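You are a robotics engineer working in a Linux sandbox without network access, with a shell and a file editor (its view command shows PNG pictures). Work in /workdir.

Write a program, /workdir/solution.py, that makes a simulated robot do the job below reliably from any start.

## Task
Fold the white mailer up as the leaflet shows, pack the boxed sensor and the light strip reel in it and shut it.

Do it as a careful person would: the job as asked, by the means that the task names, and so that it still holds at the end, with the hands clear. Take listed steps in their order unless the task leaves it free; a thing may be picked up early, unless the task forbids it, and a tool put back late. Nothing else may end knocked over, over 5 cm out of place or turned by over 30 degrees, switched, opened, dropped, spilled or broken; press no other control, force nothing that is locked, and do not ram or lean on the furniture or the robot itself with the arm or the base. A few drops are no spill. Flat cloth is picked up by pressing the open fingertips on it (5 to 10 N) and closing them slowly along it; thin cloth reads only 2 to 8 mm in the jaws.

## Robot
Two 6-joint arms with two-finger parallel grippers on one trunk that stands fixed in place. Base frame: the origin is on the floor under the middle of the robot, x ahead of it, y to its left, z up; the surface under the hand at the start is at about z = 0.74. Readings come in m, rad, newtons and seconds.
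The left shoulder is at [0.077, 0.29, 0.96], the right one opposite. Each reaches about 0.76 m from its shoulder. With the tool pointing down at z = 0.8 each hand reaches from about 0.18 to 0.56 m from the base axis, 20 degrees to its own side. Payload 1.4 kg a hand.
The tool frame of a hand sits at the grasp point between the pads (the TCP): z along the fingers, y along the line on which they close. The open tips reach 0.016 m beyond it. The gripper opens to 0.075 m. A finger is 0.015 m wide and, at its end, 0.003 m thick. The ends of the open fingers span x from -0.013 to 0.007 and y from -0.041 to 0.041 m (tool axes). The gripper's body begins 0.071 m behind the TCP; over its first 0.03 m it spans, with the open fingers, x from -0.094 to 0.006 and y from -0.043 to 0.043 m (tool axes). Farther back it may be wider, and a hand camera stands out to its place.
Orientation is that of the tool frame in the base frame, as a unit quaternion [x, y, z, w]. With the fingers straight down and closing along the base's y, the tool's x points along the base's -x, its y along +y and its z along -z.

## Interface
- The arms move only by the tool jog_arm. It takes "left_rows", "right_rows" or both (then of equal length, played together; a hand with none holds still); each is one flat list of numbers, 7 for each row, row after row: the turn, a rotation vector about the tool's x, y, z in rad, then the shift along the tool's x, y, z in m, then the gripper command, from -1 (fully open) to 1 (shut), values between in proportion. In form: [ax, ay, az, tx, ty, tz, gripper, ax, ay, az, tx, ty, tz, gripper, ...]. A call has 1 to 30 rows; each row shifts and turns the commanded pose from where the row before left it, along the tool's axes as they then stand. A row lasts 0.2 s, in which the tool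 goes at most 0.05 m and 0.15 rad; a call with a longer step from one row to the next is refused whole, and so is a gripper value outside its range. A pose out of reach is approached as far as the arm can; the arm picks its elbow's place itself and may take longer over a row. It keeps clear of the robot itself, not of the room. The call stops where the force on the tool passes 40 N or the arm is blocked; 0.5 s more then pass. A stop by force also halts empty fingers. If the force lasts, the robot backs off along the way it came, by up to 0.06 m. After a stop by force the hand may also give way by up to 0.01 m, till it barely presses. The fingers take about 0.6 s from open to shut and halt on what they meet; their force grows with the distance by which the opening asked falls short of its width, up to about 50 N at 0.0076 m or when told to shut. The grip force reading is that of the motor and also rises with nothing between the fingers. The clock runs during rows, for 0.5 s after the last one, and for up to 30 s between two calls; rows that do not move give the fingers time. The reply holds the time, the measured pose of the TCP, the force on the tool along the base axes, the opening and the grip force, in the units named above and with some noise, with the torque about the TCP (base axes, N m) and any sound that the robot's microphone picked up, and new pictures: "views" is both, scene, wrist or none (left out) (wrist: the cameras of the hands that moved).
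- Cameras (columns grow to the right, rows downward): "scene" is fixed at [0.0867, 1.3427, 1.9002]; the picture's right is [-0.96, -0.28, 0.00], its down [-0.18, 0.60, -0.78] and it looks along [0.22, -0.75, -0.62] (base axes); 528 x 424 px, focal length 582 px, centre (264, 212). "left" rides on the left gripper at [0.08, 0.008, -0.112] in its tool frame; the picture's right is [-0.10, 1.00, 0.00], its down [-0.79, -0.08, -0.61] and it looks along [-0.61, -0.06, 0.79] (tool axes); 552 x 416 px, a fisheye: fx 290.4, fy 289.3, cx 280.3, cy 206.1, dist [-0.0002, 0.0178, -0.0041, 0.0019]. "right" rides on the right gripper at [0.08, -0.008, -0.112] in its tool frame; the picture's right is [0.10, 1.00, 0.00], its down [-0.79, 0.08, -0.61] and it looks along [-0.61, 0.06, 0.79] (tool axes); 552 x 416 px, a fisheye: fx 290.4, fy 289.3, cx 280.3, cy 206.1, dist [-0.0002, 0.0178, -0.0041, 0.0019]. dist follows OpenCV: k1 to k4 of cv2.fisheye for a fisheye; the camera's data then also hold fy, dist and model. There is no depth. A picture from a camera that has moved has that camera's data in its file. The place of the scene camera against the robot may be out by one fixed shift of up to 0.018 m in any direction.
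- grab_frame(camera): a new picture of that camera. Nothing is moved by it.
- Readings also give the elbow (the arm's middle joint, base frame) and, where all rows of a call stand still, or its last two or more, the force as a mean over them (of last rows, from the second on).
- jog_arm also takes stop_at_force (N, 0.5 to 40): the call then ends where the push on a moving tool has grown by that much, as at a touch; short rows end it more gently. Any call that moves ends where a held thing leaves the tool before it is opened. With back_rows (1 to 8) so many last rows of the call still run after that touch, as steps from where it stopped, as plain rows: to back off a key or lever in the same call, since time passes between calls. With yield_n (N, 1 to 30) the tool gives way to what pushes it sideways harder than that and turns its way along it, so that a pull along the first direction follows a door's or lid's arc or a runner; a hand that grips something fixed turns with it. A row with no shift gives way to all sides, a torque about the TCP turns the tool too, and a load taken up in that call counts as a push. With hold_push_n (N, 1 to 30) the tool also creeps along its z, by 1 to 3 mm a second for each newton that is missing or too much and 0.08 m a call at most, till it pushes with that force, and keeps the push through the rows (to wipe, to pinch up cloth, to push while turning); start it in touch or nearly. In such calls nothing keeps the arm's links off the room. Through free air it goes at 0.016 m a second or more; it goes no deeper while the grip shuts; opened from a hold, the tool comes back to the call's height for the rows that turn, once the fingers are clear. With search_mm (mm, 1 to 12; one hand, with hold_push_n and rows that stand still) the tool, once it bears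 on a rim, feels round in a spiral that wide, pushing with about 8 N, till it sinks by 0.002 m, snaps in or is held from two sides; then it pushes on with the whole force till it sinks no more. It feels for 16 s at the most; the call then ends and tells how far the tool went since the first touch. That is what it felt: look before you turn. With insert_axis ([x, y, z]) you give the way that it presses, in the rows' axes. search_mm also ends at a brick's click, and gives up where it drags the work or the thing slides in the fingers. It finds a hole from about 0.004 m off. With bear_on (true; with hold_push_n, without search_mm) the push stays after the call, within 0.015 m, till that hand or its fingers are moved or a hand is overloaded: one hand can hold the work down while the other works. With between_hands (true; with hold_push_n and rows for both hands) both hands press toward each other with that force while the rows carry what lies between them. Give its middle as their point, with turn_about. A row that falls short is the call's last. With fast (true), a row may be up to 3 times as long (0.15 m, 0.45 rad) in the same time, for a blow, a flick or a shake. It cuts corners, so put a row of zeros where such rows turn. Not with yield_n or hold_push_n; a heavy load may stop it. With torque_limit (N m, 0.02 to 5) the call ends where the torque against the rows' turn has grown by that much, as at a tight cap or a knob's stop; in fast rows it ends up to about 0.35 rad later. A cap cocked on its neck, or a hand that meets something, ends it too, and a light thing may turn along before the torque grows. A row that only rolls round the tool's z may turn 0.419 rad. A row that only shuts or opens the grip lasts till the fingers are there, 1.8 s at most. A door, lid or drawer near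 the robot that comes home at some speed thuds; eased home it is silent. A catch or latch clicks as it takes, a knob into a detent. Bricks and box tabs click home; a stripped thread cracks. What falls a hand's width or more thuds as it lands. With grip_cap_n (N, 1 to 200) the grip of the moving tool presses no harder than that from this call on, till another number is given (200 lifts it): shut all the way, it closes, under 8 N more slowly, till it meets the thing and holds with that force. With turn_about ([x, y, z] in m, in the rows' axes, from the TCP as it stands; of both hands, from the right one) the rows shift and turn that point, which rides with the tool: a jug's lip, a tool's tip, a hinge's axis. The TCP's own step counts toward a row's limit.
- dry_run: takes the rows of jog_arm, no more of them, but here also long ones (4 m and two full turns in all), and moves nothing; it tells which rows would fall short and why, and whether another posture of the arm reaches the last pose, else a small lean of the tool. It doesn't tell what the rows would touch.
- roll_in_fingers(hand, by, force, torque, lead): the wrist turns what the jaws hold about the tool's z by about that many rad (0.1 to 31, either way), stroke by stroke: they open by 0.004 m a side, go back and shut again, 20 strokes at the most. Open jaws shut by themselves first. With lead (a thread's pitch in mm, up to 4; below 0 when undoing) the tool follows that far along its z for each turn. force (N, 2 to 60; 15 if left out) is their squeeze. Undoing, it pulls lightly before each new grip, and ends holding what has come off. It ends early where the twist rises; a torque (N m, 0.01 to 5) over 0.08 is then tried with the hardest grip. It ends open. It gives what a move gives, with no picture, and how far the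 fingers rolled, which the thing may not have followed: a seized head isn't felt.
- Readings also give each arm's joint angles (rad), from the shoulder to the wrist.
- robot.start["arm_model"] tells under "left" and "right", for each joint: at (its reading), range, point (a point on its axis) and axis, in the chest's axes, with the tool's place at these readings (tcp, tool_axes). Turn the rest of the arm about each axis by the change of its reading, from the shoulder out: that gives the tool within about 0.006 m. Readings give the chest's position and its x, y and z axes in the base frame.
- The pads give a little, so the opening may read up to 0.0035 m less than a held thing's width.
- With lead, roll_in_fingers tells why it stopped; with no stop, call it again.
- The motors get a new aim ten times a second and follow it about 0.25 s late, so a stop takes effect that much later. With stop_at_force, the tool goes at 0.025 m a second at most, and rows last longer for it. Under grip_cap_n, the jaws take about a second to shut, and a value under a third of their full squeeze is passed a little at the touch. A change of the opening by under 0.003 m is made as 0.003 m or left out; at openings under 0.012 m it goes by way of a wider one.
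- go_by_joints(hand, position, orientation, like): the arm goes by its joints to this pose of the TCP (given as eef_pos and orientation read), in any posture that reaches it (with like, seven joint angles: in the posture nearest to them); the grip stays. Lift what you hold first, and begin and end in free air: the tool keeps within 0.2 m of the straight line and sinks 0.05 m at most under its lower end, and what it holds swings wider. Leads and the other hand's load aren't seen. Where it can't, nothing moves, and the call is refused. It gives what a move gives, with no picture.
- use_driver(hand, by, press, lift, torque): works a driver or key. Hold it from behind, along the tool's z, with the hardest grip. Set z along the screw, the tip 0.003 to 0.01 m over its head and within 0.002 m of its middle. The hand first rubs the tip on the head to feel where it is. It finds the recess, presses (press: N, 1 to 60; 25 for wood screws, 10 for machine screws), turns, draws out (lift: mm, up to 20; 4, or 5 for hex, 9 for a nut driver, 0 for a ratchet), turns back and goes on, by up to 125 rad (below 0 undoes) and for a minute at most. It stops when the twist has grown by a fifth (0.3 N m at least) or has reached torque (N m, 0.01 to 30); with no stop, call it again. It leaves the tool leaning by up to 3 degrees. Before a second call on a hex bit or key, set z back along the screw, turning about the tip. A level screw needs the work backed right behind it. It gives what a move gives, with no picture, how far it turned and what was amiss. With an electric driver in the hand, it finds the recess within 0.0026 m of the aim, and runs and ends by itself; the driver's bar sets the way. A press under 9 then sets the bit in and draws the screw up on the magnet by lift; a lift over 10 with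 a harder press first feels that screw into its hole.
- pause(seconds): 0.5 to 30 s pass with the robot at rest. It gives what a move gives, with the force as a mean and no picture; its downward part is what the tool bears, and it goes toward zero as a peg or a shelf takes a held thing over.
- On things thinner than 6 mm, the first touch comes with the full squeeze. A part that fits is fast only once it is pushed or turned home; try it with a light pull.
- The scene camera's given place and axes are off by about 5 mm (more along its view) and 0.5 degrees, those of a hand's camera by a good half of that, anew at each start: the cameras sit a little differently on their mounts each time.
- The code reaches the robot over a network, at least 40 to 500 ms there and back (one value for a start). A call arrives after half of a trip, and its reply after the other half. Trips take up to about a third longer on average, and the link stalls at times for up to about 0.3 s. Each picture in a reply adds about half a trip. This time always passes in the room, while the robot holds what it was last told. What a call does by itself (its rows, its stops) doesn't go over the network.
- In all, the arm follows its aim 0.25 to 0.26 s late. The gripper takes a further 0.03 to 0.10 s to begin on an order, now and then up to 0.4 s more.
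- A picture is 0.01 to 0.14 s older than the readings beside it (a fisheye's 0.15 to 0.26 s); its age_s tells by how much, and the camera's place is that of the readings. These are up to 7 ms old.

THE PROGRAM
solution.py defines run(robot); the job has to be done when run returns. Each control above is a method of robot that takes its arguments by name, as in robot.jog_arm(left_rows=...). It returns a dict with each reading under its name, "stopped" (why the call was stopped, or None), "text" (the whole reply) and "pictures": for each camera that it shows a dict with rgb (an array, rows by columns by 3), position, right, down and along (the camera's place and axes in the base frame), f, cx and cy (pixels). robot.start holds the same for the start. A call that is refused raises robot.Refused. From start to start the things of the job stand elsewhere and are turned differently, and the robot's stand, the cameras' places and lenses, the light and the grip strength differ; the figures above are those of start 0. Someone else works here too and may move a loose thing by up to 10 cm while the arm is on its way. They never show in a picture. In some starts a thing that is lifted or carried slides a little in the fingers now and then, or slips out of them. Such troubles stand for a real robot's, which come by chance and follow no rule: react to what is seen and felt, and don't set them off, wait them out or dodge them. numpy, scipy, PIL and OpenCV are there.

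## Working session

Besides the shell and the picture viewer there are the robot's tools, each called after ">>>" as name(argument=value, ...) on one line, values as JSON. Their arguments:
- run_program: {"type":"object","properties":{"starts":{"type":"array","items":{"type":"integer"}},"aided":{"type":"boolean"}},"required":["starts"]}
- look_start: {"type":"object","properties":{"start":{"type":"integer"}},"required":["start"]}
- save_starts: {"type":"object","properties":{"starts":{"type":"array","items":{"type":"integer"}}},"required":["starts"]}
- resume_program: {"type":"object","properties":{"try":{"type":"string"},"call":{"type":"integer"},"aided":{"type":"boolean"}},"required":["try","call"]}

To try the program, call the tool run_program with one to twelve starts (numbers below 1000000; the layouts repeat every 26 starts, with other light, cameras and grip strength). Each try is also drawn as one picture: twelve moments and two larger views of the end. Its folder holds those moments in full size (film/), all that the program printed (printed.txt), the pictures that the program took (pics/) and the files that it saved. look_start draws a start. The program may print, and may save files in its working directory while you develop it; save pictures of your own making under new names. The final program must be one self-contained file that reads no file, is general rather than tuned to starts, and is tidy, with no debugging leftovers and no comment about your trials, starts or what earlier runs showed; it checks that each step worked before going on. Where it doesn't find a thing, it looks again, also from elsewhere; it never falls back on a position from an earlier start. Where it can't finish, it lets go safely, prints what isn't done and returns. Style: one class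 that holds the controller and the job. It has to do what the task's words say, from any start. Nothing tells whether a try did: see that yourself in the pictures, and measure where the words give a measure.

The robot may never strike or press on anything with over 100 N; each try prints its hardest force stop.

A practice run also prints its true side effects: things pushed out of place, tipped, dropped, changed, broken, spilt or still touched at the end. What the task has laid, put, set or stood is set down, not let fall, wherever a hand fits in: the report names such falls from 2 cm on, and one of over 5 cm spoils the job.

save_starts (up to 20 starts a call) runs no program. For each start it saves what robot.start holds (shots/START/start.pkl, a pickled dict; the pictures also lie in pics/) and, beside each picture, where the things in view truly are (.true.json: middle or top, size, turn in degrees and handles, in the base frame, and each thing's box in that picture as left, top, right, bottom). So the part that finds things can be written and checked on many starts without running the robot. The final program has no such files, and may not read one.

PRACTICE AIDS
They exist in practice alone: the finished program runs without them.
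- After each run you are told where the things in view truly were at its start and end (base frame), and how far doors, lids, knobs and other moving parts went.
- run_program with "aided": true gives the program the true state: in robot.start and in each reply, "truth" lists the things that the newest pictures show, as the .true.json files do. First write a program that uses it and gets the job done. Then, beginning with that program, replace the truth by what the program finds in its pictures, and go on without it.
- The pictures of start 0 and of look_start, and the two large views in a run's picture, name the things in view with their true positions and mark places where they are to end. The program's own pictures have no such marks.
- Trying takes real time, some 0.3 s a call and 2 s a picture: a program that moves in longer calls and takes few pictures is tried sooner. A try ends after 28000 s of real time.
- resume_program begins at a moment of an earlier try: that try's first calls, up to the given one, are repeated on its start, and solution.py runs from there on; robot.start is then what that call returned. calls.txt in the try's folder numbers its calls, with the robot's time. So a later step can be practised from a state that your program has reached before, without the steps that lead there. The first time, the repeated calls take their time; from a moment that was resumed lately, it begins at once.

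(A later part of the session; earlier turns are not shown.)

```bash
cd /workdir; cat src/b_core.py
```

```text
class Unfinished(Exception):
    """A step of the job could not be done."""


class MailerJob:
    def __init__(self, robot):
        self.robot = robot
        self.reading = robot.start
        self.state = np.zeros(STATE_SIZE)
        self.state[:2] = 420, 0
        spread = np.r_[300, 300, 3, np.full(len(PANELS) - 1, 0.003), np.zeros(48)]
        for s in HAND:
            spread[ARM[s]:ARM[s] + 24] = [0.015] * 3 + [0.035] * 3 + [0.0015] * 6 + [1e-6, 2e-5, 2e-5, 5e-5, 4e-5, 1e-6] + [3.5] * 3 + [0.005] * 3
        self.cov = np.diag(spread ** 2)
        self.white = {s: None for s in HAND}
        self.table_edge = 280.0
        self.command = {s: self.read_pose(s) for s in HAND}
        self.aim = dict(self.command)
        self.lag = {s: LAG.copy() for s in HAND}
        self.rising = {s: np.zeros(6, int) for s in HAND}
        self.load = {s: np.zeros(3) for s in HAND}
        self.point = {s: TIP for s in HAND}
        self.jaws = {s: 75.0 for s in HAND}
        self.cap = {s: 200 for s in HAND}
        self.strayed = set()

    # ---------------------------------------------------------------- where things are

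    def read_pose(self, s):
        return (np.array(self.reading[HAND[s] + "_eef_pos"]) * 1000,
                Rotation.from_quat(self.reading[HAND[s] + "_orientation"]).as_matrix())

    def read_joints(self, s):
        return inverse(s, *self.read_pose(s))[0]

    def gap(self, s):
        return self.reading[HAND[s] + "_finger_gap"] * 1000

    @staticmethod
    def gravity_levers(s, q):
        tcp, axes, points, joints = forward(s, q)
        return np.cross(joints, tcp + axes @ [-30, 0, -110] - points)[:, 2]

    def joint_error(self, s, q, rising, state):
        """True less read joint angles."""
        arm = state[ARM[s]:]
        return arm[OFFSET] + arm[SAG] * self.gravity_levers(s, q) - 0.0015 * (2 * rising - 1)

    def true_arm(self, s):
        q = self.read_joints(s)
        return forward(s, q + self.joint_error(s, q, self.rising[s], self.state))

    def frame(self):
        """Origin and axes of the mailer frame."""
        return np.array([self.state[0], self.state[1], TABLE]), turn(self.state[2] * Z)

    def where(self, s):
        """The hand's working point in the mailer frame."""
        tcp, axes = self.true_arm(s)[:2]
        origin, heading = self.frame()
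        return (tcp + axes @ self.point[s] - origin) @ heading

    def angle(self, panel):
        return np.degrees(self.state[ANGLE[panel]])

    def doubt(self, indices, spread):
        """Makes parts of the state less certain."""
        self.cov[indices, indices] += np.square(spread)

    def forget(self, indices, values, spread):
        """Starts parts of the state afresh."""
        self.state[indices] = values
        self.cov[indices, :] = self.cov[:, indices] = 0
        self.doubt(indices, spread)

    # ---------------------------------------------------------------- seeing

    def take_view(self, s):
        """A picture of a hand's camera, split into white, green and brown, with the arm's posture."""
        picture = self.robot.grab_frame(camera=HAND[s])["pictures"][HAND[s]]
        return self.make_view(s, picture)

    def make_view(self, s, picture):
        rgb = picture["rgb"].astype(np.float32)
        tcp, axes = self.read_pose(s)
        left, _, right = np.linalg.svd(np.c_[picture["right"], picture["down"], picture["along"]])
        q = self.read_joints(s)
        view = dict(s=s, lens=picture, q=q, rising=self.rising[s].copy(), levers=self.gravity_levers(s, q), gap=self.gap(s),
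                    eye=(np.array(picture["position"]) * 1000 - tcp) @ axes, axes=axes.T @ left @ right)
        eye, camera = self.camera(view, self.state)[:2]
        hidden = np.zeros(rgb.shape[:2], np.uint8)
        for hand in HAND:
            tcp, axes = self.true_arm(hand)[:2]
            for part in hand_parts(self.gap(hand))[:5 if hand == s else None]:
                corners = part @ axes.T + tcp
                if ((corners - eye) @ camera[:, 2]).max() > 20:
                    outline = project(picture, eye, camera, (corners[:, None] + corners).reshape(-1, 3) / 2)
                    cv2.fillConvexPoly(hidden, cv2.convexHull(np.round(outline).astype(np.int32)), 1)
        hidden = cv2.dilate(hidden, np.ones((15, 15), np.uint8))
        hidden[:3] = hidden[-3:] = hidden[:, :3] = hidden[:, -3:] = 1
        smooth = cv2.GaussianBlur(rgb, (0, 0), 1.5)
        table = (smooth[..., 1] > 1.25 * smooth[..., 0]) & (smooth[..., 1] > 0.98 * smooth[..., 2]) & (hidden == 0)
        if self.white[s] is None:
            bright = smooth.min(2) > 0.75 * np.percentile(smooth.min(2), 99)
            self.white[s] = unit(np.median(smooth[bright], axis=0))
        green = np.median(smooth[table], axis=0) if table.sum() > 500 else 160 * self.white[s] * [0.68, 1.04, 0.9]
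        level = green[1] / self.white[s][1]
        colours = np.array([self.white[s] * 2 * level, green, self.white[s] * level * [1.5, 1.15, 0.75]])
        mix = cv2.GaussianBlur((rgb @ np.linalg.inv(colours)).astype(np.float32), (0, 0), 0.8)
        view.update(rgb=smooth / (self.white[s] * 2 * level), hidden=hidden.astype(np.float32),
                    white=mix[..., 0].copy(), green=mix[..., 1].copy(), brown=mix[..., 2].copy())
        return view

    def camera(self, view, state):
        """Place and axes of a view's camera, the tool's axes, and the arm's joint axes."""
        s, arm = view["s"], state[ARM[view["s"]]:]
        q = view["q"] + arm[OFFSET] + arm[WOBBLE] + arm[SAG] * view["levers"] - 0.0015 * (2 * view["rising"] - 1)
        tcp, axes, points, joints = forward(s, q)
        mount = arm[MOUNT]
        return tcp + axes @ (view["eye"] + mount[:3]), axes @ turn(mount[3:]) @ view["axes"], axes, tcp, points, joints

    def expected_edges(self, view, state):
        """The mailer's outline against the table and its visible brown cut edges, as the state has them."""
        eye, camera = self.camera(view, state)[:2]
        rots, shifts = place_panels(state)
        own = rots[EDGE_PANEL]
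        points = np.einsum("nij,nj->ni", own, EDGE_POINT) + shifts[EDGE_PANEL]
        outward, face = np.einsum("nij,nj->ni", own, EDGE_NORMAL), own[:, :, 2]
        along, sight = np.cross(face, outward), unit(points - eye)
        across = unit(np.cross(along, sight))
        across *= np.where((across * outward).sum(1) < 0, -1, 1)[:, None]
        border = points + across * CARD / 2 * np.where(EDGE_CUT, abs((across * face).sum(1)), 1)[:, None]
        seen = nearest_card(rots, shifts, eye, points) > 1 - 4 / np.linalg.norm(points - eye, axis=1)
        seen &= abs((along * sight).sum(1)) < 0.93
        free = np.isinf(nearest_card(rots, shifts, eye, np.vstack([border + 2 * across, border + 5 * across])))
        outline = seen & free.reshape(2, -1).all(0) & (sight[:, 2] < -0.15)
        rim = seen & EDGE_CUT & ((outward * sight).sum(1) < -0.3)
        rim &= nearest_card(rots, shifts, eye, points + 4 * outward) > 1 - 4 / np.linalg.norm(points - eye, axis=1)
        index = np.r_[np.flatnonzero(outline), np.flatnonzero(rim)]
        points = np.vstack([border[outline], points[rim]])
        pixels, ahead, aside = project(view["lens"], eye, camera, points + np.array([0 * points, along[index], across[index]]))
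        tangent = unit(ahead - pixels)
        normal = tangent[:, ::-1] * [1, -1]
        scale = ((aside - pixels) * normal).sum(1)
        keep = pick(view["hidden"], pixels[None])[0] < 0.5 if len(index) else np.zeros(0, bool)
        edges = dict(point=points, pixel=pixels, tangent=tangent, normal=normal * np.sign(scale)[:, None], scale=abs(scale),
                     across=across[index], panel=EDGE_PANEL[index], rim=np.arange(len(index)) >= outline.sum())
        return {key: value[keep] for key, value in edges.items()}

    @staticmethod
    def edge_response(view, edges, reach):
        """How much the picture looks like each edge, at half pixel steps across it."""
        steps = np.arange(-2 * reach - 10, 2 * reach + 11) / 2
        pixels = edges["pixel"][:, None] + steps[:, None] * edges["normal"][:, None]
        along = [pixels + k * edges["tangent"][:, None] for k in (-2, 0, 2)]
        green, brown = (sum(pick(view[key], p) for p in along) / 3 for key in ("green", "brown"))
        step = (green[:, 13:-7] + green[:, 15:-5] - green[:, 7:-13] - green[:, 5:-15]) / 2
        ridge = (brown[:, 8:-12] + brown[:, 10:-10] + brown[:, 12:-8]) / 3 - np.maximum(brown[:, :-20], brown[:, 20:])
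        response = np.where(edges["rim"][:, None], 1.5 * ridge, step)
        return steps[10:-10], response * (pick(view["hidden"], pixels)[:, 10:-10] < 0.5)

    def edge_jacobian(self, view, state, points, push, panels=None):
        """Change of pixel offsets with the state; push is the offset's gradient with respect to each point."""
        eye, _, axes, _, joint_points, joints = self.camera(view, state)
        rows, arm = np.zeros((len(points), STATE_SIZE)), ARM[view["s"]]
        moment = np.cross(points, push)

        def swing(pivots, directions):
            return moment @ directions.T + push @ np.cross(pivots, directions).T

        rows[:, arm + MOUNT] = -np.c_[push @ axes, swing(np.tile(eye, (3, 1)), axes.T)]
        if panels is not None:
            rots, shifts = place_panels(state)
            creases = np.einsum("kij,kj->ki", rots, CREASE)
            creases[0] = Z
            rows[:, :2] = push[:, :2]
            rows[:, 2:2 + len(PANELS)] = swing(np.einsum("kij,kj->ki", rots, PIVOT) + shifts, creases) * MOVED_BY[panels]
            rows[:, arm + OFFSET] = rows[:, arm + WOBBLE] = -swing(joint_points, joints)
            rows[:, arm + SAG] = rows[:, arm + OFFSET] * view["levers"]
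        return rows

    def fit(self, view, start, reaches=(14, 9, 6, 4, 3)):
        """Fits the state to a view. Gives the state, its covariance, and the edges with whether each was found."""
        state, cov = start.copy(), self.cov
        scale = np.sqrt(np.diag(self.cov))
        prior = np.linalg.inv(self.cov / np.outer(scale, scale))
        for reach in reaches:
            edges = self.expected_edges(view, state)
            edges["found"] = np.zeros(len(edges["rim"]), bool)
            if len(edges["rim"]) < 10:
                break
            steps, response = self.edge_response(view, edges, reach)
            best = np.clip((response * (1 - 0.4 * (steps / reach) ** 2)).argmax(1), 1, len(steps) - 2)
            before, peak, after = (response[np.arange(len(best)), best + k] for k in (-1, 0, 1))
            offset = steps[best] + np.clip(0.25 * (before - after) / np.minimum(before - 2 * peak + after, -1e-6), -0.5, 0.5)
            valid = (peak > 0.25) & (abs(offset) < reach - 0.4)
            rows = scale * self.edge_jacobian(view, state, edges["point"], edges["across"] * edges["scale"][:, None], edges["panel"])
            noise = np.hypot(1.0, 0.8 * edges["scale"]) * max(1, reach / 4)
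            miss = offset
            for tolerance in (reach / 2, reach / 3, reach / 4):
                weight = valid / (1 + (miss / max(tolerance, 0.8)) ** 2) / noise ** 2
                information = prior + rows.T @ (rows * weight[:, None])
                change = np.linalg.solve(information, rows.T @ (weight * offset) + prior @ ((self.state - state) / scale))
                miss = offset - rows @ change
            state += change * scale
            cov = np.linalg.inv(information) * np.outer(scale, scale)
            edges["found"] = valid & (abs(miss) < np.maximum(1.3, 0.9 * edges["scale"]))
        return state, cov, edges

    def match(self, view, state, panel=None):
        """Evidence for a state: the edges of a panel (and all it carries) that show, less some for those that don't."""
        edges = self.expected_edges(view, state)
        own = MOVED_BY[edges["panel"], PANELS.index(panel or "floor")]
        if not own.any():
            return 0.0
        edges = {key: value[own] for key, value in edges.items()}
        return float((np.clip(self.edge_response(view, edges, 3)[1].max(1) / 0.5, 0, 1) - 0.4).sum())

    def calibrate_camera(self, views):
        """Finds the open fingertips in some views of one hand, which ties its camera to the tool."""
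        view = views[0]
        for side in (1, -1):
            eye, camera, axes, tcp = self.camera(view, self.state)[:4]
            tip = tcp + axes @ [7, side * (view["gap"] / 2 + 1.5), 15]
            pixel = project(view["lens"], eye, camera, tip)
            grid = pixel + np.stack(np.meshgrid(*[np.arange(-22, 22, 0.25)] * 2), -1)
            patches = []
            for each in views:
                white, green = pick(each["white"], grid), pick(each["green"], grid)
                dark = np.percentile(white[green < 0.25], 10) if (green < 0.25).any() else 0.3
                light = max(np.percentile(white, 97), 0.8)
                patches.append(green * light / (light - dark) + (white - dark) / (light - dark))
            labels = cv2.connectedComponents((np.median(patches, axis=0) < 0.5).astype(np.uint8))[1]
            rooted = labels[-1][labels[-1] > 0]
            if not len(rooted):
                return False
            finger = grid[labels == np.bincount(rooted).argmax()]
            end = finger[finger[:, 1] < finger[:, 1].min() + 3]
            if np.ptp(end[:, 0]) > 12 or end[:, 1].min() < pixel[1] - 21:
                return False
            push = (project(view["lens"], eye, camera, tip + np.eye(3)) - pixel).T
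            rows = self.edge_jacobian(view, self.state, np.array([tip, tip]), push)
            gain = self.cov @ rows.T @ np.linalg.inv(rows @ self.cov @ rows.T + 0.5 ** 2 * np.eye(2))
            self.state += gain @ (end.mean(0) - pixel)
            self.cov = self.cov - gain @ rows @ self.cov
        return True

    def table_map(self, view, image, height=0.0, pitch=4.0):
        """An image of a view laid onto the table, rows along x from 0 and columns along y from -700; 0 where unseen."""
        xs, ys = np.meshgrid(np.arange(0, 1000, pitch), np.arange(-700, 700, pitch), indexing="ij")
        eye, camera = self.camera(view, self.state)[:2]
        pixels = project(view["lens"], eye, camera, np.stack([xs, ys, 0 * xs + TABLE + height], -1))
        return pick(image.astype(np.float32), pixels) * (pick(view["hidden"], pixels) < 0.5)

    def search_mailer(self, view):
        """Poses at which the card that lies flat fits the picture best, best first."""
        card = (view["white"] > 0.45) & (abs(view["green"]) < 0.35)
        evidence = self.table_map(view, card * 1.0 - (view["green"] > 0.45))
        inside = cv2.resize(cv2.copyMakeBorder((LABELS >= 0).astype(np.float32), 42, 42, 42, 42, 0), None,
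                            fx=0.25, fy=0.25, interpolation=cv2.INTER_AREA)
        shape = inside - 1.5 * (cv2.dilate(inside, np.ones((11, 11), np.uint8)) - inside)
        found = []
        for heading in range(-180, 180, 4):
            score = cv2.filter2D(evidence, -1, cv2.warpAffine(shape, cv2.getRotationMatrix2D((85, 85), heading, 1), (171, 171)),
                                 borderType=cv2.BORDER_CONSTANT)
            row, column = np.unravel_index(score.argmax(), score.shape)
            found.append((score.max(), 4.0 * row, 4.0 * column - 700, np.radians(heading)))
        peaks = [f for i, f in enumerate(found) if f[0] >= max(found[i - 1][0], found[(i + 1) % len(found)][0])]
        return [np.array(f[1:]) for f in sorted(peaks, reverse=True)[:3]]

    # ---------------------------------------------------------------- moving

    def plan(self, s, places, axes=None, force=None, jaws=None, stride=35.0, swing=0.11):
        """Rows that take the hand's working point through places of the mailer frame.

        axes, force (that the hand exerts) and jaws are given once or for each place, and change evenly on the way.
        The joints' lag and their give under the force are added to the command.
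        """
        places = np.reshape(places, (-1, 3)).astype(float)
        origin, heading = self.frame()
        tcp0, axes0 = self.aim[s]
        count = len(places)
        all_axes = np.broadcast_to(axes0 if axes is None else heading @ axes, (count, 3, 3))
        forces = np.broadcast_to(self.load[s] if force is None else np.asarray(force, float) @ heading.T, (count, 3))
        gaps = np.broadcast_to(self.jaws[s] if jaws is None else jaws, (count,))
        if self.load[s].any() or forces.any():
            last = inverse(s, tcp0, axes0)[0]
        else:
            last = inverse(s, *self.true_arm(s)[:2])[0]
        rows, place0 = [], tcp0 + axes0 @ self.point[s]
        for place1, axes1, force1, gap1 in zip(origin + places @ heading.T, all_axes, forces, gaps):
            twist = rotvec(axes0.T @ axes1)
            steps = int(max(1, np.ceil(np.linalg.norm(place1 - place0) / stride), np.ceil(np.linalg.norm(twist) / swing)))
            for part in np.arange(1, steps + 1) / steps:
                place, tool_axes = place0 + part * (place1 - place0), axes0 @ turn(part * twist)
                self.aim[s] = place - tool_axes @ self.point[s], tool_axes
                q = inverse(s, *self.aim[s])[0]
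                moved = abs(q - last) > 0.001
                self.rising[s], last = np.where(moved, q > last, self.rising[s]), np.where(moved, q, last)
                points, joints = forward(s, q)[2:]
                give = np.cross(joints, place - points) @ (self.load[s] + part * (force1 - self.load[s])) / STIFFNESS
                command = q - self.joint_error(s, q, self.rising[s], self.state) + self.lag[s][self.rising[s], range(6)] + give
                rows.append(self.order(s, command, self.jaws[s] + part * (gap1 - self.jaws[s])))
            place0, axes0, self.load[s], self.jaws[s] = place1, axes1, force1.copy(), float(gap1)
        return rows

    def order(self, s, q, gap):
        q = np.clip(q, LIMITS[:, 0] + 0.005, LIMITS[:, 1] - 0.005)
        q[2] = max(q[2], FOREARM_BEND + 0.1)
        return (*forward(s, q)[:2], gap)

    def play(self, orders, rest=1, **options):
        """Takes one or both hands through their commanded poses, then rests. Tells whether they ran to the end.

        A stop puts the commands of both hands back to where they are, so the way is taken up again from there.
        """
        count = max(len(own) for own in orders.values()) + rest
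        last = {s: orders[s][-1] if orders.get(s) else (*self.command[s], self.jaws[s]) for s in HAND}
        hands, steps = list(orders), [{s: (orders.get(s, [])[k:] or [last[s]])[0] for s in HAND} for k in range(count)]
        stops = 0
        while steps:
            rows, done = {s: [] for s in hands}, []
            while steps and len(done) < 25:
                moves = {s: (steps[0][s][0] - self.command[s][0], rotvec(self.command[s][1].T @ steps[0][s][1])) for s in hands}
                parts = int(max(max(np.linalg.norm(shift) / 49, np.linalg.norm(twist) / 0.148) for shift, twist in moves.values())) + 1
                for s, (shift, twist) in moves.items():
                    rows[s] += [*twist / parts, *shift @ self.command[s][1] / parts / 1000, 1 - steps[0][s][2] / 37.5]
                    self.command[s] = self.command[s][0] + shift / parts, self.command[s][1] @ turn(twist / parts)
                done.append(steps.pop(0) if parts == 1 else None)
            self.reading = self.robot.jog_arm(**{HAND[s] + "_rows": [float(v) for v in rows[s]] for s in hands}, **options)
            self.strayed |= {s for s in hands if HAND[s] + " hand out of reach" in self.reading["text"]}
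            if self.reading["stopped"]:
                self.strayed = set()
                self.command, stops = {s: self.read_pose(s) for s in HAND}, stops + 1
                if "left the tool" not in self.reading["stopped"] or stops > 3:
                    self.aim, self.load = {s: self.true_arm(s)[:2] for s in HAND}, {s: np.zeros(3) for s in HAND}
                    return False
                row = int(re.search(r"row (\d+)", self.reading["stopped"] + " row 1").group(1))
                hands, steps = list(HAND), [step for step in done[row - 1:] if step] + steps or [last]
        return True

    def resync(self, s):
        """After rows that fell short, makes the robot's commanded pose known again. The hand must be in free air."""
        if s in self.strayed:
            tcp, axes = self.read_pose(s)
            self.reading = self.robot.go_by_joints(hand=HAND[s], position=(tcp / 1000).tolist(),
                                                   orientation=Rotation.from_matrix(axes).as_quat().tolist())
            self.command[s], self.strayed = (tcp, axes), self.strayed - {s}

    def move(self, s, places, axes=None, force=None, jaws=None, stride=35.0, swing=0.11, rest=1):
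        return self.play({s: self.plan(s, places, axes, force, jaws, stride, swing)}, rest)

    def settle(self, s, place, axes=None, jaws=None, tolerance=1.2, stride=35.0):
        """Moves through free air, then learns the joints' lag from what is missing until the hand is there."""
        for _ in range(4):
            before = self.read_joints(s)
            self.move(s, place, axes, (0, 0, 0), jaws, stride, rest=2)
            place, axes = np.reshape(place, (-1, 3))[-1], None
            q = self.read_joints(s)
            lag = inverse(s, *self.command[s])[0] - q
            missing = inverse(s, *self.aim[s])[0] - q - self.joint_error(s, q, self.rising[s], self.state)
            for j, up in enumerate(self.rising[s]):
                sign = 2 * up - 1
                if (q[j] - before[j]) * sign > 0.0015:
                    self.lag[s][up, j] += 0.7 * np.clip(lag[j] - self.lag[s][up, j], -0.015, 0.015)
                elif missing[j] * sign > 0.002:
                    self.lag[s][up, j] += 0.002 * sign
            self.lag[s] = np.clip(self.lag[s], LAG - 0.022, LAG + 0.022)
            if np.linalg.norm(self.where(s) - place) < tolerance:
                break

    def set_jaws(self, s, gap, cap=200, rest=3):
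        self.jaws[s], self.cap[s] = float(gap), cap
        self.play({s: []}, rest, grip_cap_n=cap)

    def compliance(self, s):
        """How far (mm/N) the working point gives way, in the mailer frame."""
        tcp, axes, points, joints = self.true_arm(s)
        levers = np.cross(joints, tcp + axes @ self.point[s] - points) @ self.frame()[1]
        return levers.T @ (levers / STIFFNESS[:, None])

    def follow(self, s, places, axes, forces, jaws=None, finger=0, stride=12.0):
        """Takes the working point through places against a load, making up at each for what the last fell short."""
        count, extra = len(places), np.zeros(3)
        gaps = np.broadcast_to(self.jaws[s] if jaws is None else jaws, count)
        for place, own, force, gap in zip(places, np.broadcast_to(axes, (count, 3, 3)), np.broadcast_to(forces, (count, 3)), gaps):
            if finger:
                self.point[s] = TIP + finger * gap / 2 * Y
            self.move(s, place, own, force + extra, gap, stride, rest=0)
            missing = place - self.where(s)
            self.note("follow", place, missing, force + extra, trace=s)
            extra = extra + 0.7 * np.linalg.solve(self.compliance(s) + 0.3 * np.eye(3), missing)
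            extra *= min(1, 9 / max(np.linalg.norm(extra), 1e-6))
        return missing

    def on_card(self, panel, point, angles={}):
        """Place in the mailer frame of a point given on the flat blank, and the normal of the panel's inner face."""
        state = self.state.copy()
        state[POSE] = 0
        for name, degrees in angles.items():
            state[ANGLE[name]] = np.radians(degrees)
        rot, shift = (each[PANELS.index(panel)] for each in place_panels(state))
        return rot @ point + shift - TABLE * Z, rot[:, 2]
```

```bash
cd /workdir; cat src/c_job.py src/d_fold.py src/z_dev.py; cat dev/mk.sh; cat /tmp/lib.py
```

```text
    # ---------------------------------------------------------------- looking after the mailer

    def look(self, s, panel=None, span=None):
        """Updates the estimate from a hand's picture. The angle of a given panel is first sought over a span."""
        view = self.take_view(s)
        self.forget(ARM[s] + WOBBLE, 0, 0.0015)
        start = self.state.copy()
        if panel:
            angles = np.radians(np.arange(span[0], span[1] + 1, 2.0))
            scores = []
            for start[ANGLE[panel]] in angles:
                scores.append(self.match(view, start, panel))
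            self.forget([ANGLE[panel]], angles[np.argmax(scores)], 0.1)
            start = self.state.copy()
        state, cov, edges = self.fit(view, start)
        found = edges["found"][~edges["rim"]]
        if found.sum() < 25 or found.mean() < 0.6:
            return False
        self.state, self.cov = state, cov
        return True

    def find_blank(self, view):
        """Seeks the flat blank anywhere in a view."""
        before, best = (self.state.copy(), self.cov.copy()), None
        self.forget(ARM[view["s"]] + WOBBLE, 0, 0.0015)
        for pose in self.search_mailer(view):
            self.forget(POSE, pose, [50, 50, 0.2])
            state, cov, edges = self.fit(view, self.state, (20, 14, 9, 6, 4, 3))
            found = edges["found"][~edges["rim"]]
            if found.sum() > 120 and found.mean() > 0.75 and (best is None or found.mean() > best[0]):
                best = found.mean(), state, cov
        self.state, self.cov = best[1:] if best else before
        return best is not None

    def in_base(self, place, axes):
        """A place and tool axes of the base frame (height over the table) in the mailer frame."""
        origin, heading = self.frame()
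        return (np.add(place, [0, 0, TABLE]) - origin) @ heading, heading.T @ axes

    def survey(self):
        """Looks over the table from several postures, which finds the blank and calibrates the arms."""
        postures = [((310, 170, 300), 0, 12), ((380, 130, 250), -50, 5), ((330, 330, 300), 25, 10), ((330, 170, 300), -10, 25)]
        views = {s: [] for s in HAND}
        for (x, y, z), heading, tilt in postures:
            self.play({s: self.plan(s, *self.in_base((x, s * y, z), tool(s * heading, tilt))) for s in HAND}, rest=2)
            for s in HAND:
                views[s].append(self.take_view(s))
        for s in HAND:
            self.calibrate_camera(views[s])
        found = False
        for pair in zip(*views.values()):
            for view in pair:
                if not found:
                    found = self.find_blank(view)
                    continue
                self.forget(ARM[view["s"]] + WOBBLE, 0, 0.0015)
                state, cov, edges = self.fit(view, self.state, (30, 20, 14, 9, 6, 4, 3))
                if edges["found"].sum() > 60 and edges["found"][~edges["rim"]].mean() > 0.75:
                    self.state, self.cov = state, cov
        return found

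    def margin(self, s, place, axes, point=TIP):
        """How far (rad) the arm is from a limit with a point of the hand at a place of the mailer frame."""
        origin, heading = self.frame()
        return inverse(s, origin + heading @ (place - axes @ point), heading @ axes)[1]

    def park(self, s):
        """Rows that take a hand up and out to its side."""
        self.point[s] = TIP
        place, axes = self.in_base((300, s * 330, 220), tool(0, 10))
        here = self.where(s)
        return self.plan(s, [(*here[:2], max(here[2], 110)), place], [self.frame()[1].T @ self.aim[s][1], axes], (0, 0, 0))

    def bear_down(self, s, x, y, axes, force, share=0.5):
        """Presses with both open fingertips and rocks the hand until the one on the tool's +y side bears its share."""
        self.move(s, (x, y, 2), stride=4, rest=0)
        self.move(s, (x, y, 2), force=-15 * Z, rest=1)
        rocker = unit(np.cross(axes[:, 1], Z))
        for _ in range(4):
            torque = np.array(self.reading[HAND[s] + "_wrist_torque"]) * 1000 @ self.frame()[1] @ rocker
            excess = torque / (15 * self.jaws[s]) + 0.5 - share
            self.note("share", share + excess)
            if abs(excess) < 0.2:
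                break
            axes = about(rocker, 3 * np.clip(excess, -0.6, 0.6)) @ axes
            self.move(s, (x, y, 2), axes, rest=0)
        self.move(s, (x, y, 2), force=-force * Z, rest=0)
        return axes

    def press(self, s, x, y, axes, force, gap=75.0):
        """Holds flat card down with both open fingertips. Gives the tool axes at which they bear evenly."""
        self.point[s] = lowest_edge(axes)
        self.settle(s, [(x, y, 40), (x, y, 10)], axes, gap, tolerance=1.5)
        return self.bear_down(s, x, y, axes, force)

    def pin(self, s, x, y, axes, force):
        """Holds flat card down with the shut fingertips."""
        self.point[s] = lowest_edge(axes)
        self.settle(s, [(x, y, 45), (x, y, 10)], axes, 0, tolerance=1.5)
        self.move(s, (x, y, 2), stride=4, rest=0)
        self.move(s, [(x, y, 2)] * 3, force=np.outer([0.2, 0.6, 1], -force * Z), rest=0)

    def let_go(self, s, rise=30):
        here = self.where(s)
        self.move(s, [here, here + 6 * Z, here + rise * Z], force=(0, 0, 0), rest=0)

    def drag(self, goal):
        """Slides the flat blank toward a pose (x, y, heading) of the base frame, caged between a fingertip of each hand."""
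        origin, heading = self.frame()
        swing = np.degrees((goal[2] - self.state[2] + np.pi) % (2 * np.pi) - np.pi)
        shift = np.array([goal[0] - origin[0], goal[1] - origin[1], 0]) @ heading
        axes = {s: heading.T @ tool(-s * 10, 18, s * 8) for s in HAND}

        def route(cage, share, count):
            parts = np.linspace(0, share, count)
            return {s: np.array([shift * part + about(Z, swing * part) @ [*cage[s][0], 0] for part in parts]) for s in HAND}

        def merit(cage, share):
            paths = route(cage, share, 4)
            reach = min(self.margin(s, p, axes[s]) for s in HAND for p in [*paths[s], paths[s][0] + 60 * Z, paths[s][-1] + 60 * Z])
            nearest = min((origin + paths[s] @ heading.T)[:, 0].min() for s in HAND)
            apart = ((paths[1] - paths[-1]) @ heading[1]).min()
            firm = cage[1][1][0] * cage[1][1][1] * cage[-1][1][0] * cage[-1][1][1] == 1 and cage[1][1][0] * cage[1][1][1] * swing > 0
            return min(reach - 0.08, (nearest - max(self.table_edge + 12, 255)) / 200, (apart - 150) / 400, 0.1 if firm else 0.03)

        options = [(dict(zip(HAND, order)), share) for pair in CAGES for order in (pair, pair[::-1]) for share in (1, 0.6, 0.35, 0.15)]
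        merits = [merit(*option) for option in options]
        best = int(np.argmax([m + option[1] if m > 0 else m for m, option in zip(merits, options)]))
        cage, share = options[best]
        self.note("drag", merits[best], share, cage[1][0], cage[-1][0])
        travel = share * (np.linalg.norm(shift) + 160 * abs(np.radians(swing)))
        paths = route(cage, share, int(travel / 14) + 2)
        opening = {s: np.array([*cage[s][1], 0.0]) for s in HAND}
        self.point = {s: TIP for s in HAND}
        self.play({s: self.plan(s, [paths[s][0] + 9 * opening[s] + z * Z for z in (60, 10)], axes[s], jaws=0) for s in HAND})
        self.play({s: self.plan(s, [paths[s][0] + 9 * opening[s]] * 2, force=[0 * Z, -3 * Z], stride=5) for s in HAND}, rest=0)
        rows = {}
        for s in HAND:
            places = np.vstack([paths[s][0] + 9 * opening[s], paths[s]])
            squeeze = 1.5 * unit(paths[-s] - paths[s])
            rows[s] = self.plan(s, places[1:], force=3 * unit(np.diff(places, axis=0)) + squeeze - 3 * Z)
        self.play(rows)
        self.note("missing", *[paths[s][-1] - self.where(s) for s in HAND])
        away = {s: about(Z, swing * share) @ opening[s] for s in HAND}
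        self.play({s: self.plan(s, [self.where(s) + 2 * away[s] + z * Z for z in (8, 70)], force=(0, 0, 0)) for s in HAND}, rest=2)
        self.forget(POSE, [*(origin + heading @ shift * share)[:2], self.state[2] + np.radians(swing) * share], [10, 10, 0.08])

    def seed(self, s, place, outward, tilt, heading, force, cap, lift=45):
        """Starts a fold: one fingertip presses inside the crease, the other pinches the free edge and lifts it."""
        outward = np.array([*outward, 0.0])
        hinge, level = np.cross(outward, Z), tool(heading, tilt)
        inner = -np.sign(level[:, 1] @ outward)
        self.point[s] = lowest_edge(level) + inner * 37.5 * Y
        x, y = place
        self.settle(s, (x, y, 35), about(hinge, -2.2) @ level, 75, tolerance=2)
        self.look(s)
        self.settle(s, (x, y, 8))
        self.bear_down(s, x, y, about(hinge, -2.2) @ level, force, 0.5 + 0.2 * inner)
        self.set_jaws(s, 0, cap, 5)
        self.note("gap", self.gap(s), self.where(s))
        self.point[s] = lowest_edge(level) + inner * self.gap(s) / 2 * Y
        place = self.where(s) * [1, 1, 0] + 2 * Z
        self.move(s, place, about(hinge, lift) @ level, swing=0.07)
        self.note("gap", self.gap(s), peek=s)
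        self.set_jaws(s, 75, rest=2)
        self.move(s, [place + 4 * Z, place + 45 * Z], [about(hinge, lift) @ level, about(hinge, 10) @ level], (0, 0, 0))

    # ---------------------------------------------------------------- folding

    def assume(self, panel, degrees, spread=8.0):
        self.forget([ANGLE[panel]], np.radians(degrees), np.radians(spread))

    def wing_path(self, angles, push=2.2):
        """Places, tool axes and forces with which the left jaws, as a fork round the lid's wing, swing the back wall."""
        path = []
        for angle in angles:
            wing = np.interp(angle, [0, 10, 20, 40, 60, 80, 100, 130, 150], [45, 35, 25, 20, 15, 5, 0, -10, -16])
            slant = np.interp(angle, [0, 10, 20, 40, 60, 80, 140], [-25, -20, -10, 5, 15, 35, 45])
            place = self.on_card(("wing", 1), (185, 96, -1.5), {"back": angle, "lid": 0, ("wing", 1): wing})[0]
            path.append((place, about(Y, -angle) @ tool(0, -slant, 90 - wing), push * about(Y, -angle) @ Z))
        return zip(*path)

    def raise_back(self):
        shovel = tool(0, 25, 45)
        self.point[1] = TIP + 12.5 * Y
        self.settle(1, [(185, 152, 30), (185, 150, 9)], shovel, 25)
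        self.move(1, (185, 150, 3), force=-1 * Z)
        self.follow(1, [(185, 125, 3), (185, 104, 3)], shovel, (0, -2, -1), stride=6)
        self.point[1] = TIP + 4 * Y
        self.move(1, (185, 94, 9), force=(0, -2, 0), jaws=9, stride=2)
        self.follow(1, *self.wing_path([3, 10, 20, 34, 50, 68, 84]))
        self.follow(1, *self.wing_path([66, 48], push=0.5))
        self.assume("back", 46)
        self.let_go(-1, 70)
        self.move(-1, (0, -150, 70), tool(0, 10, -35), jaws=0)
        self.pin(-1, 0, -149, tool(0, 10, -35), 28)
        self.follow(1, *self.wing_path([68, 88, 106, 122, 134, 143, 149]))
        self.note("peak", peek=-1)
        self.robot.pause(seconds=15)
        self.follow(1, *self.wing_path([130, 105, 80], push=0.7))
        self.assume("back", 76)
        self.assume(("wing", 1), 4)
        self.move(1, self.where(1) - 65 * self.frame()[1].T @ self.aim[1][1][:, 2], force=(0, 0, 0), jaws=30)
        self.let_go(-1, 70)

    def front_path(self, angles, push=4.5):
        """Places, tool axes and forces with which the shut right fingers swing the front wall."""
        path = []
        for angle in angles:
            axes = about(Y, -np.interp(angle, [30, 90, 140], [17, 5, -8])) @ tool(90, 28)
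            edge, normal = self.on_card("front", (-119, 68, -1.5), {"front": angle})
            face = self.on_card("front", (-107, 74, -5), {"front": angle})[0]
            share = np.interp(angle, [75, 95], [0, 1])
            path.append(((1 - share) * (edge + axes @ [0, 5.5, 14]) + share * face, axes, push * unit(normal + 0.8 * X * (angle < 60))))
        return zip(*path)

    def raise_front(self):
        self.pin(1, -10, 150, tool(0, 10, 30), 26)
        places, axes, forces = self.front_path([self.angle("front"), 24, 34, 46, 60, 74, 88, 102, 116, 128, 137, 143])
        self.point[-1] = TIP
        self.settle(-1, [places[0] + [-10, 0, 50], places[0] + [-10, 0, 3]], axes[0], 0)
        self.follow(-1, places, axes, forces, stride=6)
        self.note("peak", peek=1)
        self.follow(-1, *self.front_path([125, 100, 72], push=1))
        self.assume("front", 78)
        self.move(-1, [self.where(-1) + [-10, 0, 50], (-60, -30, 130)], force=(0, 0, 0))

    def ear_path(self, s, wall, angles, push=2.5):
        """Places, tool axes and forces with which shut fingers swing an ear in."""
        path = []
        for angle in angles:
            share = np.clip(angle / 135, 0, 1)
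            if wall == "back":
                axes = tool(0, 40 * share, s * (50 - 35 * share))
            else:
                axes = about(Y, 35 * share - 25) @ tool(-s * 90, 25)
            place, normal = self.on_card((wall + " ear", s), (79 if wall == "back" else -79, s * 131, -7), {(wall + " ear", s): angle})
            path.append((place, axes, push * normal))
        return zip(*path)

    def fold_ear(self, s, wall):
        places, axes, forces = self.ear_path(s, wall, [0, 20, 42, 64, 86, 106, 124, 138, 146])
        clear = places[0] - 12 * unit(forces[0])
        self.point[s] = TIP
        self.move(s, clear - 70 * axes[0][:, 2] + 30 * Z, axes[0], (0, 0, 0), 0)
        self.settle(s, [clear - 30 * axes[0][:, 2], clear], tolerance=2)
        self.follow(s, places[1:], axes[1:], forces[1:])
        self.note("peak", peek=s)
        self.follow(s, *self.ear_path(s, wall, [120, 92, 62], push=0.5))
        self.assume((wall + " ear", s), 78)
        self.move(s, self.where(s) - 90 * self.frame()[1].T @ self.aim[s][1][:, 2], force=(0, 0, 0))

    def side_path(self, s, angles, push=2.3):
        """Places, tool axes and forces with which the jaws, as a fork round the inner wall, swing the outer wall."""
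        path = []
        for angle in angles:
            inner = np.interp(angle, [0, 40], [45, 10])
            place = self.on_card(("inner", s), (-5, s * 178, -1.5), {("outer", s): angle, ("top", s): 0, ("inner", s): inner})[0]
            path.append((place, tool(0, 15, s * (90 - angle - inner)), push * about(X, s * angle) @ Z))
        return zip(*path)

    def raise_side(self, s):
        shovel = tool(0, 15, s * 45)
        self.point[s] = TIP + s * 22.5 * Y
        self.settle(s, [(-5, s * 240, 40), (-5, s * 232, 9)], shovel, 45, tolerance=2)
        self.move(s, (-5, s * 225, 3), force=-1 * Z, rest=0)
        self.follow(s, [(-5, s * 205, 3), (-5, s * 187, 3)], shovel, (0, -s * 2, -1), stride=6)
        self.point[s] = TIP + s * 4.5 * Y
        self.move(s, (-5, s * 176, 10), force=(0, -s * 2, 0), jaws=9, stride=2)
        self.follow(s, *self.side_path(s, [5, 14, 26, 42, 58, 74, 88]))
        self.note("peak", peek=-s)
        self.follow(s, *self.side_path(s, [66, 44], push=0.4))
        self.assume(("outer", s), 42)
        self.assume(("inner", s), 15)
        self.move(s, self.where(s) - 75 * self.frame()[1].T @ self.aim[s][1][:, 2], force=(0, 0, 0), jaws=25)

    def roll_path(self, s):
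        """Places of the inner fingertip, tool axes, forces and openings for rolling the inner wall over and down."""
        path = []
        for angle in (55, 72, 88):
            place, normal = self.on_card(("inner", s), (-5, s * 205, -4), {("outer", s): angle, ("top", s): 0, ("inner", s): 15})
            path.append((place, tool(0, 15, s * 42), 1.8 * normal, 40))
        for angle, lean in (35, 42), (55, 42), (75, 42), (95, 40), (115, 32), (135, 22), (152, 12):
            top = np.interp(angle, [115, 180], [0, 70])
            place, normal = self.on_card(("inner", s), (-5, s * 209, -3), {("outer", s): 90, ("top", s): top, ("inner", s): angle - top})
            path.append((place, tool(0, 15, s * lean), 4 * normal * (1 if angle < 80 else Z), min(70, (96 - s * place[1]) / np.cos(np.radians(lean)) + 45 * (angle < 60))))
        return path

import pickle, os, glob
np.set_printoptions(precision=1, suppress=True, linewidth=200)
TRUE={'front':'front wall','back':'back wall','lid':'lid','tuck':'tuck flap'}; SHORT={'front':'F','back':'B','lid':'LID','tuck':'TUCK'}
for _s in HAND:
    for _n,_t,_k in (('front ear','front ear','fe'),('back ear','back ear','be'),('outer','outer wall','o'),('top','wall top','t'),('inner','inner wall','i'),('wing','lid wing','w')):
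        TRUE[_n,_s]=HAND[_s]+' '+_t; SHORT[_n,_s]=HAND[_s][0].upper()+_k
class Spy:
    def __init__(s,r,j): s.r=r; s.j=j; s.start=r.start; s.Refused=r.Refused
    def __getattr__(s,n):
        def f(**k):
            o=getattr(s.r,n)(**k); s.j.calls+=1; s.j.soak(o)
            if n=='jog_arm':
                x=[l for l in o['text'].split('\n') if l and not l.startswith(('left_','right_','t:','chest','pictures','stops so')) and 'joints allow' not in l]
                if x or o['stopped']: print('   !!',s.j.calls,str(x)[:150])
            return o
        return f
class Dev(MailerJob):
    def __init__(s,robot):
        s.calls=0; s.truth={}; s.shots=[]; s.fresh=set(); s.quiet=False; s.trace=0; s.cheat=True
        super().__init__(Spy(robot,s))
        if robot.start['t']>0:
            key=lambda f:(round(abs(float(f[12:].split('_')[0])-robot.start['t'])*0.01+abs(float(f[12:-4].split('_')[1])-robot.start['left_eef_pos'][0]),3),-os.path.getmtime(f))
            s.__dict__.update(pickle.load(open(min(glob.glob('/workdir/ck/*.pkl'),key=key),'rb'))); s.quiet=False
        s.soak(robot.start)
    def soak(s,r):
        for t in r.get('truth',[]) or []:
            n=t['name'].replace('white mailer ',''); s.truth[n]=t; s.fresh.add(n)
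        seen={t['name'].replace('white mailer ',''):t for t in r.get('truth',[]) or []}
        for w in('front','back'):
            for h in HAND:
                e=seen.get(TRUE[w+' ear',h])
                if e and TRUE[w] not in seen:
                    x=np.array(e['axis'])*h*(1 if w=='back' else -1); d=np.radians(s.truth['white mailer']['yaw']+90)
                    s.truth[TRUE[w]]=dict(s.truth.get(TRUE[w],{}),now=np.degrees(np.arctan2(x[2],(x[0]*np.cos(d)+x[1]*np.sin(d))*(1 if w=='back' else -1)))); s.fresh.add(TRUE[w])
    def ck(s,name=''):
        s.reading=s.robot.pause(seconds=0.5)
        pickle.dump({k:v for k,v in s.__dict__.items() if k not in('robot','reading','shots','trace','cheat','quiet')},open('/workdir/ck/%.2f_%.4f.pkl'%(s.reading['t'],s.reading['left_eef_pos'][0]),'wb'))
        print('CK',name,s.calls,s.reading['t'])
    def make_view(s,h,pic):
        s.shots.append(dict(cam=HAND[h],pic=pic,tag=str(s.calls),read={k:v for k,v in s.reading.items() if k not in('pictures','truth')},truth=dict(s.truth),fresh=set(s.fresh),state=s.state.copy(),cov=s.cov.copy(),rising={k:v.copy() for k,v in s.rising.items()},white=dict(s.white)))
        return super().make_view(h,pic)
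    def peek(s,*cams,tag=''):
        s.fresh=set()
        for c in cams:
            p=s.robot.grab_frame(camera=HAND.get(c,c))['pictures'][HAND.get(c,c)]
            if c in HAND: s.make_view(c,p)
            else: s.shots.append(dict(cam=c,pic=p,tag=str(s.calls)))
        s.show(tag)
    def show(s,tag=''):
        m=s.truth.get('white mailer')
        if not m: return
        a=' '.join('%s=%d'%(SHORT[p],round(s.truth[n]['now']))+('(%d)'%round(s.angle(p)) if tag=='look' else '') for p,n in TRUE.items() if n in s.fresh and (abs(s.truth[n]['now'])>0.7 or abs(s.angle(p))>1.5))
        print('  #%d'%(len(s.shots)-1),tag,a,'| %.0f %.0f %.1f d'%(*s.state[:2],np.degrees(s.state[2])),np.array(m['centre'][:2])*1000-s.state[:2],'%.1f'%((m['yaw']+90-np.degrees(s.state[2])+180)%360-180),'tilt %d'%m['tilt'] if m['tilt'] else '')
    def look(s,*a,**k):
        s.fresh=set(); s.doubt(POSE,[3,3,0.03]) if s.cheat else 0; ok=super().look(*a,**k)
        if not s.quiet or not ok: s.show('look' if ok else 'LOOKFAIL')
        if s.cheat: s.adopt()
        if s.cheat and not ok: ok=super().look(a[0]); s.adopt(); print('   again',ok,s.state[:2],np.degrees(s.state[2]).round(1))
        return ok
    def adopt(s):
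        for p,n in TRUE.items():
            if n in s.truth: s.forget([ANGLE[p]],np.radians(s.truth[n]['now']),0.01)
    def note(s,tag,*v,peek=None,trace=None):
        if s.quiet or (trace and not s.trace): return
        if trace and s.trace>1: s.fresh=set(); [s.robot.grab_frame(camera=c) for c in ('scene',HAND[-trace])]; tag=' '.join('%s=%d'%(SHORT[p],round(s.truth[n]['now'])) for p,n in TRUE.items() if n in s.fresh and abs(s.truth[n]['now']-s.angle(p))>3)
        print('  ',tag,*[np.round(x,2) if np.ndim(x)==0 else np.round(x,1) for x in v])
        if peek is not None: s.peek(peek)
    def say(s,h): print('  ',HAND[h][0],s.where(h),'F',np.array(s.reading[HAND[h]+'_force'])@s.frame()[1],'g%.1f'%s.gap(h))
def run(robot):
    j=Dev(robot)
    try: exp(j)
    except AssertionError: print('ASSERT')
    finally: pickle.dump(j.shots,open('shots.pkl','wb'))
#!/bin/bash
cd /workdir; cat - > /tmp/exp.py; cat src/a_head.py src/b_core.py src/c_job.py src/d_fold.py src/z_dev.py /tmp/lib.py /tmp/exp.py > solution.py; python3 dev/mock.py "$@"
def seta(j,**k):
    for p,n in SHORT.items():
        if n in k: j.state[ANGLE[p]]=np.radians(k[n])
```

```bash
cd /workdir; cat /tmp/exp.py; cat runs/042_start11/printed.txt | tail -60; cat dev/view.py dev/zoom.py; python3 dev/view.py 042 4:12
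```

```text
def exp(j):
    j.adopt(); j.look(-1); j.look(1); j.trace=0
    j.move(-1,(-15,-45,110),tool(0,20,-10)); j.move(1,(-5,240,100),tool(0,15,45)); j.pin(-1,-15,-45,tool(0,20,-10),25)
    j.raise_side(1); j.look(1); j.ck('raised')
    P,A,F,G=zip(*j.roll_path(1)); j.point[1]=TIP-20*Y
    p0=j.on_card(('inner',1),(-5,205,-20))[0]
    j.move(1,[p0-60*A[0][:,2]+[0,15,-10],p0],A[0],jaws=40); j.trace=2
    j.follow(1,P,A,F,G,finger=-1); j.peek(1,-1); j.ck('rolled')
    j.point[1]=TIP+5*Y; j.move(1,(-5,95,16),tool(0,15,0),(0,0,-2),jaws=10,stride=2); j.say(1); j.peek(1,-1)
    j.set_jaws(1,0,30,5); j.say(1); j.peek(1,-1); j.ck('squeezed')
    j.set_jaws(1,40); j.let_go(1,100); j.peek(1,-1)
  #0 look F=71(72) B=65(65) Lfe=75(75) Lbe=64(64) Li=20(20) Lw=3(3) Rfe=7(7) Rbe=68(68) Ri=20(20) | 400 8 8.1 d [-3.9 -3.8] -0.1 
  #1 look F=71(72) B=65(65) Lfe=75(75) Lbe=64(64) Li=20(20) Lw=3(3) Rfe=7(7) Rbe=68(68) Ri=20(20) | 397 6 8.2 d [-1.1 -1.8] -0.2 
   peak
  #2  F=67 B=65 Lfe=86 Lbe=85 Lo=81 Lt=3 Li=24 Lw=3 Rfe=7 Rbe=68 | 397 6 8.2 d [-1.1 -1.8] -0.2 
  #3 look F=67(70) B=65(65) Lfe=75(75) Lo=37(40) Lt=1(1) Li=19(15) Rfe=7(7) Rbe=68(68) Ri=20(20) | 392 8 8.0 d [ 3.9 -4. ] 0.0 
CK raised 332 434.9
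   Lbe=70 Lo=54 Li=23 [ -5.  151.4  96.8] [ 1.6  5.9 -4.8] [ 0.  -1.7  0.6]
   Lbe=77 Lo=65 Li=27 [ -5.  121.  109.6] [ 2.4  2.4 -0.2] [ 0.1 -0.5 -0.1]
   Lfe=83 Lbe=83 Lo=77 Lt=5 Li=30 [ -5.   90.1 113.1] [ 0.  -2.4  0. ] [ 0.2  0.4 -0.3]
   Lfe=86 Lbe=86 Lo=83 Lt=9 Li=40 [ -5.   69.3 110.7] [3.4 0.3 2.8] [ 0.4 -2.2 -2.8]
   Lfe=90 Lbe=90 Lo=90 Lt=11 Li=44 [ -5.   57.3 100.2] [ 2.4 -2.2  3.8] [ 0.6 -0.6 -3.2]
   Lfe=91 Lbe=91 Lo=90 Lt=14 Li=64 [-5.  49.6 86.2] [ 1.3 -4.1  6. ] [ 0.7  0.5 -3.4]
   Lfe=91 Lbe=91 Lo=90 Lt=14 Li=90 [-5.  47.2 70.4] [ 0.8 -5.2  5.2] [ 0.6  1.2 -2.9]
   Lfe=89 Lbe=89 Lo=88 Lt=11 Li=105 [-5.  50.3 54.7] [-2.6  1.6 -2.9] [ 0.6  0.4 -2.3]
   !! 358 ['stopped in row 2 (left hand): the held thing left the tool; the commanded pose is now the measured one']
   Lfe=89 Lbe=89 Lo=90 Lt=9 Li=119 [-5.  56.1 40.6] [-2.9  3.3 -4.8] [ 0.5  0.3 -1.8]
   Lfe=90 Lbe=90 Lo=90 Lt=15 Li=118 [-5.  64.6 30.7] [ -2.9   6.1 -11.9] [ 0.5  0.2 -1.8]
  #5  F=66 B=65 Lfe=90 Lbe=90 Lo=90 Lt=16 Li=117 Lw=3 Rfe=7 Rbe=68 | 392 8 8.0 d [ 4.9 -4. ] 0.0 
CK rolled 367 453.2
   l [-2.4 80.9 36.9] F [-4.1  8.1 13.6] g30.4
  #7  F=67 B=65 Lfe=89 Lbe=90 Lo=90 Lt=26 Li=113 Lw=3 Rfe=7 Rbe=68 | 392 8 8.0 d [ 4.9 -4. ] 0.0 
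   l [-2.3 80.4 38.2] F [-3.   6.  12.9] g32.2
  #9  F=67 B=65 Lfe=89 Lbe=89 Lo=89 Lt=27 Li=110 Lw=3 Rfe=7 Rbe=68 | 392 8 8.0 d [ 4.9 -4. ] 0.0 
CK squeezed 374 458.8
   !! 376 ['stopped in row 5 (left hand): the held thing left the tool; the commanded pose is now the measured one']
  #11  F=67 B=65 Lfe=75 Lbe=68 Lo=50 Lt=12 Li=67 Lw=3 Rfe=7 Rbe=68 | 392 8 8.0 d [ 4.9 -4. ] 0.0 
import sys,pickle,cv2,numpy as np,glob
# usage: view.py run idx-range cols scale
run=glob.glob('/workdir/runs/%s*'%sys.argv[1])[0]
S=pickle.load(open(run+'/shots.pkl','rb'))
idx=eval('np.r_[%s]'%sys.argv[2]) if len(sys.argv)>2 and sys.argv[2]!='all' else range(len(S))
cols=int(sys.argv[3]) if len(sys.argv)>3 else 3
sc=float(sys.argv[4]) if len(sys.argv)>4 else 1
ims=[]
for i in idx:
    if i>=len(S): continue
    im=S[i]['pic']['rgb'][:,:,::-1].copy()
    im=(255*(im/255.)**0.7).astype(np.uint8)
    im=cv2.resize(im,(int(552*sc),int(416*sc)),interpolation=cv2.INTER_AREA if sc<1 else cv2.INTER_CUBIC)
    cv2.putText(im,'%d %s %s'%(i,S[i]['cam'][0],S[i]['tag']),(4,14),0,0.5,(0,255,255),1,cv2.LINE_AA); ims.append(im)
while len(ims)%cols: ims.append(ims[0]*0)
cv2.imwrite('/tmp/m.png',np.vstack([np.hstack(ims[i:i+cols]) for i in range(0,len(ims),cols)]))
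print(len(S))
import sys,pickle,cv2,numpy as np,glob
# zoom.py run idx x0,y0,x1,y1 scale cols
run=glob.glob('/workdir/runs/%s*'%sys.argv[1])[0]; S=pickle.load(open(run+'/shots.pkl','rb'))
idx=eval('np.r_[%s]'%sys.argv[2]); x0,y0,x1,y1=eval(sys.argv[3]); sc=float(sys.argv[4]); cols=int(sys.argv[5]); ims=[]
for i in idx:
    im=S[i]['pic']['rgb'][y0:y1,x0:x1,::-1]; im=(255*(im/255.)**0.7).astype(np.uint8)
    im=cv2.resize(im,None,fx=sc,fy=sc,interpolation=cv2.INTER_CUBIC)
    cv2.putText(im,'%d %s'%(i,S[i]['tag']),(4,14),0,0.5,(0,255,255),1,cv2.LINE_AA); ims.append(im)
while len(ims)%cols: ims.append(ims[0]*0)
cv2.imwrite('/tmp/m.png',np.vstack([np.hstack(ims[i:i+cols]) for i in range(0,len(ims),cols)]))
12
```

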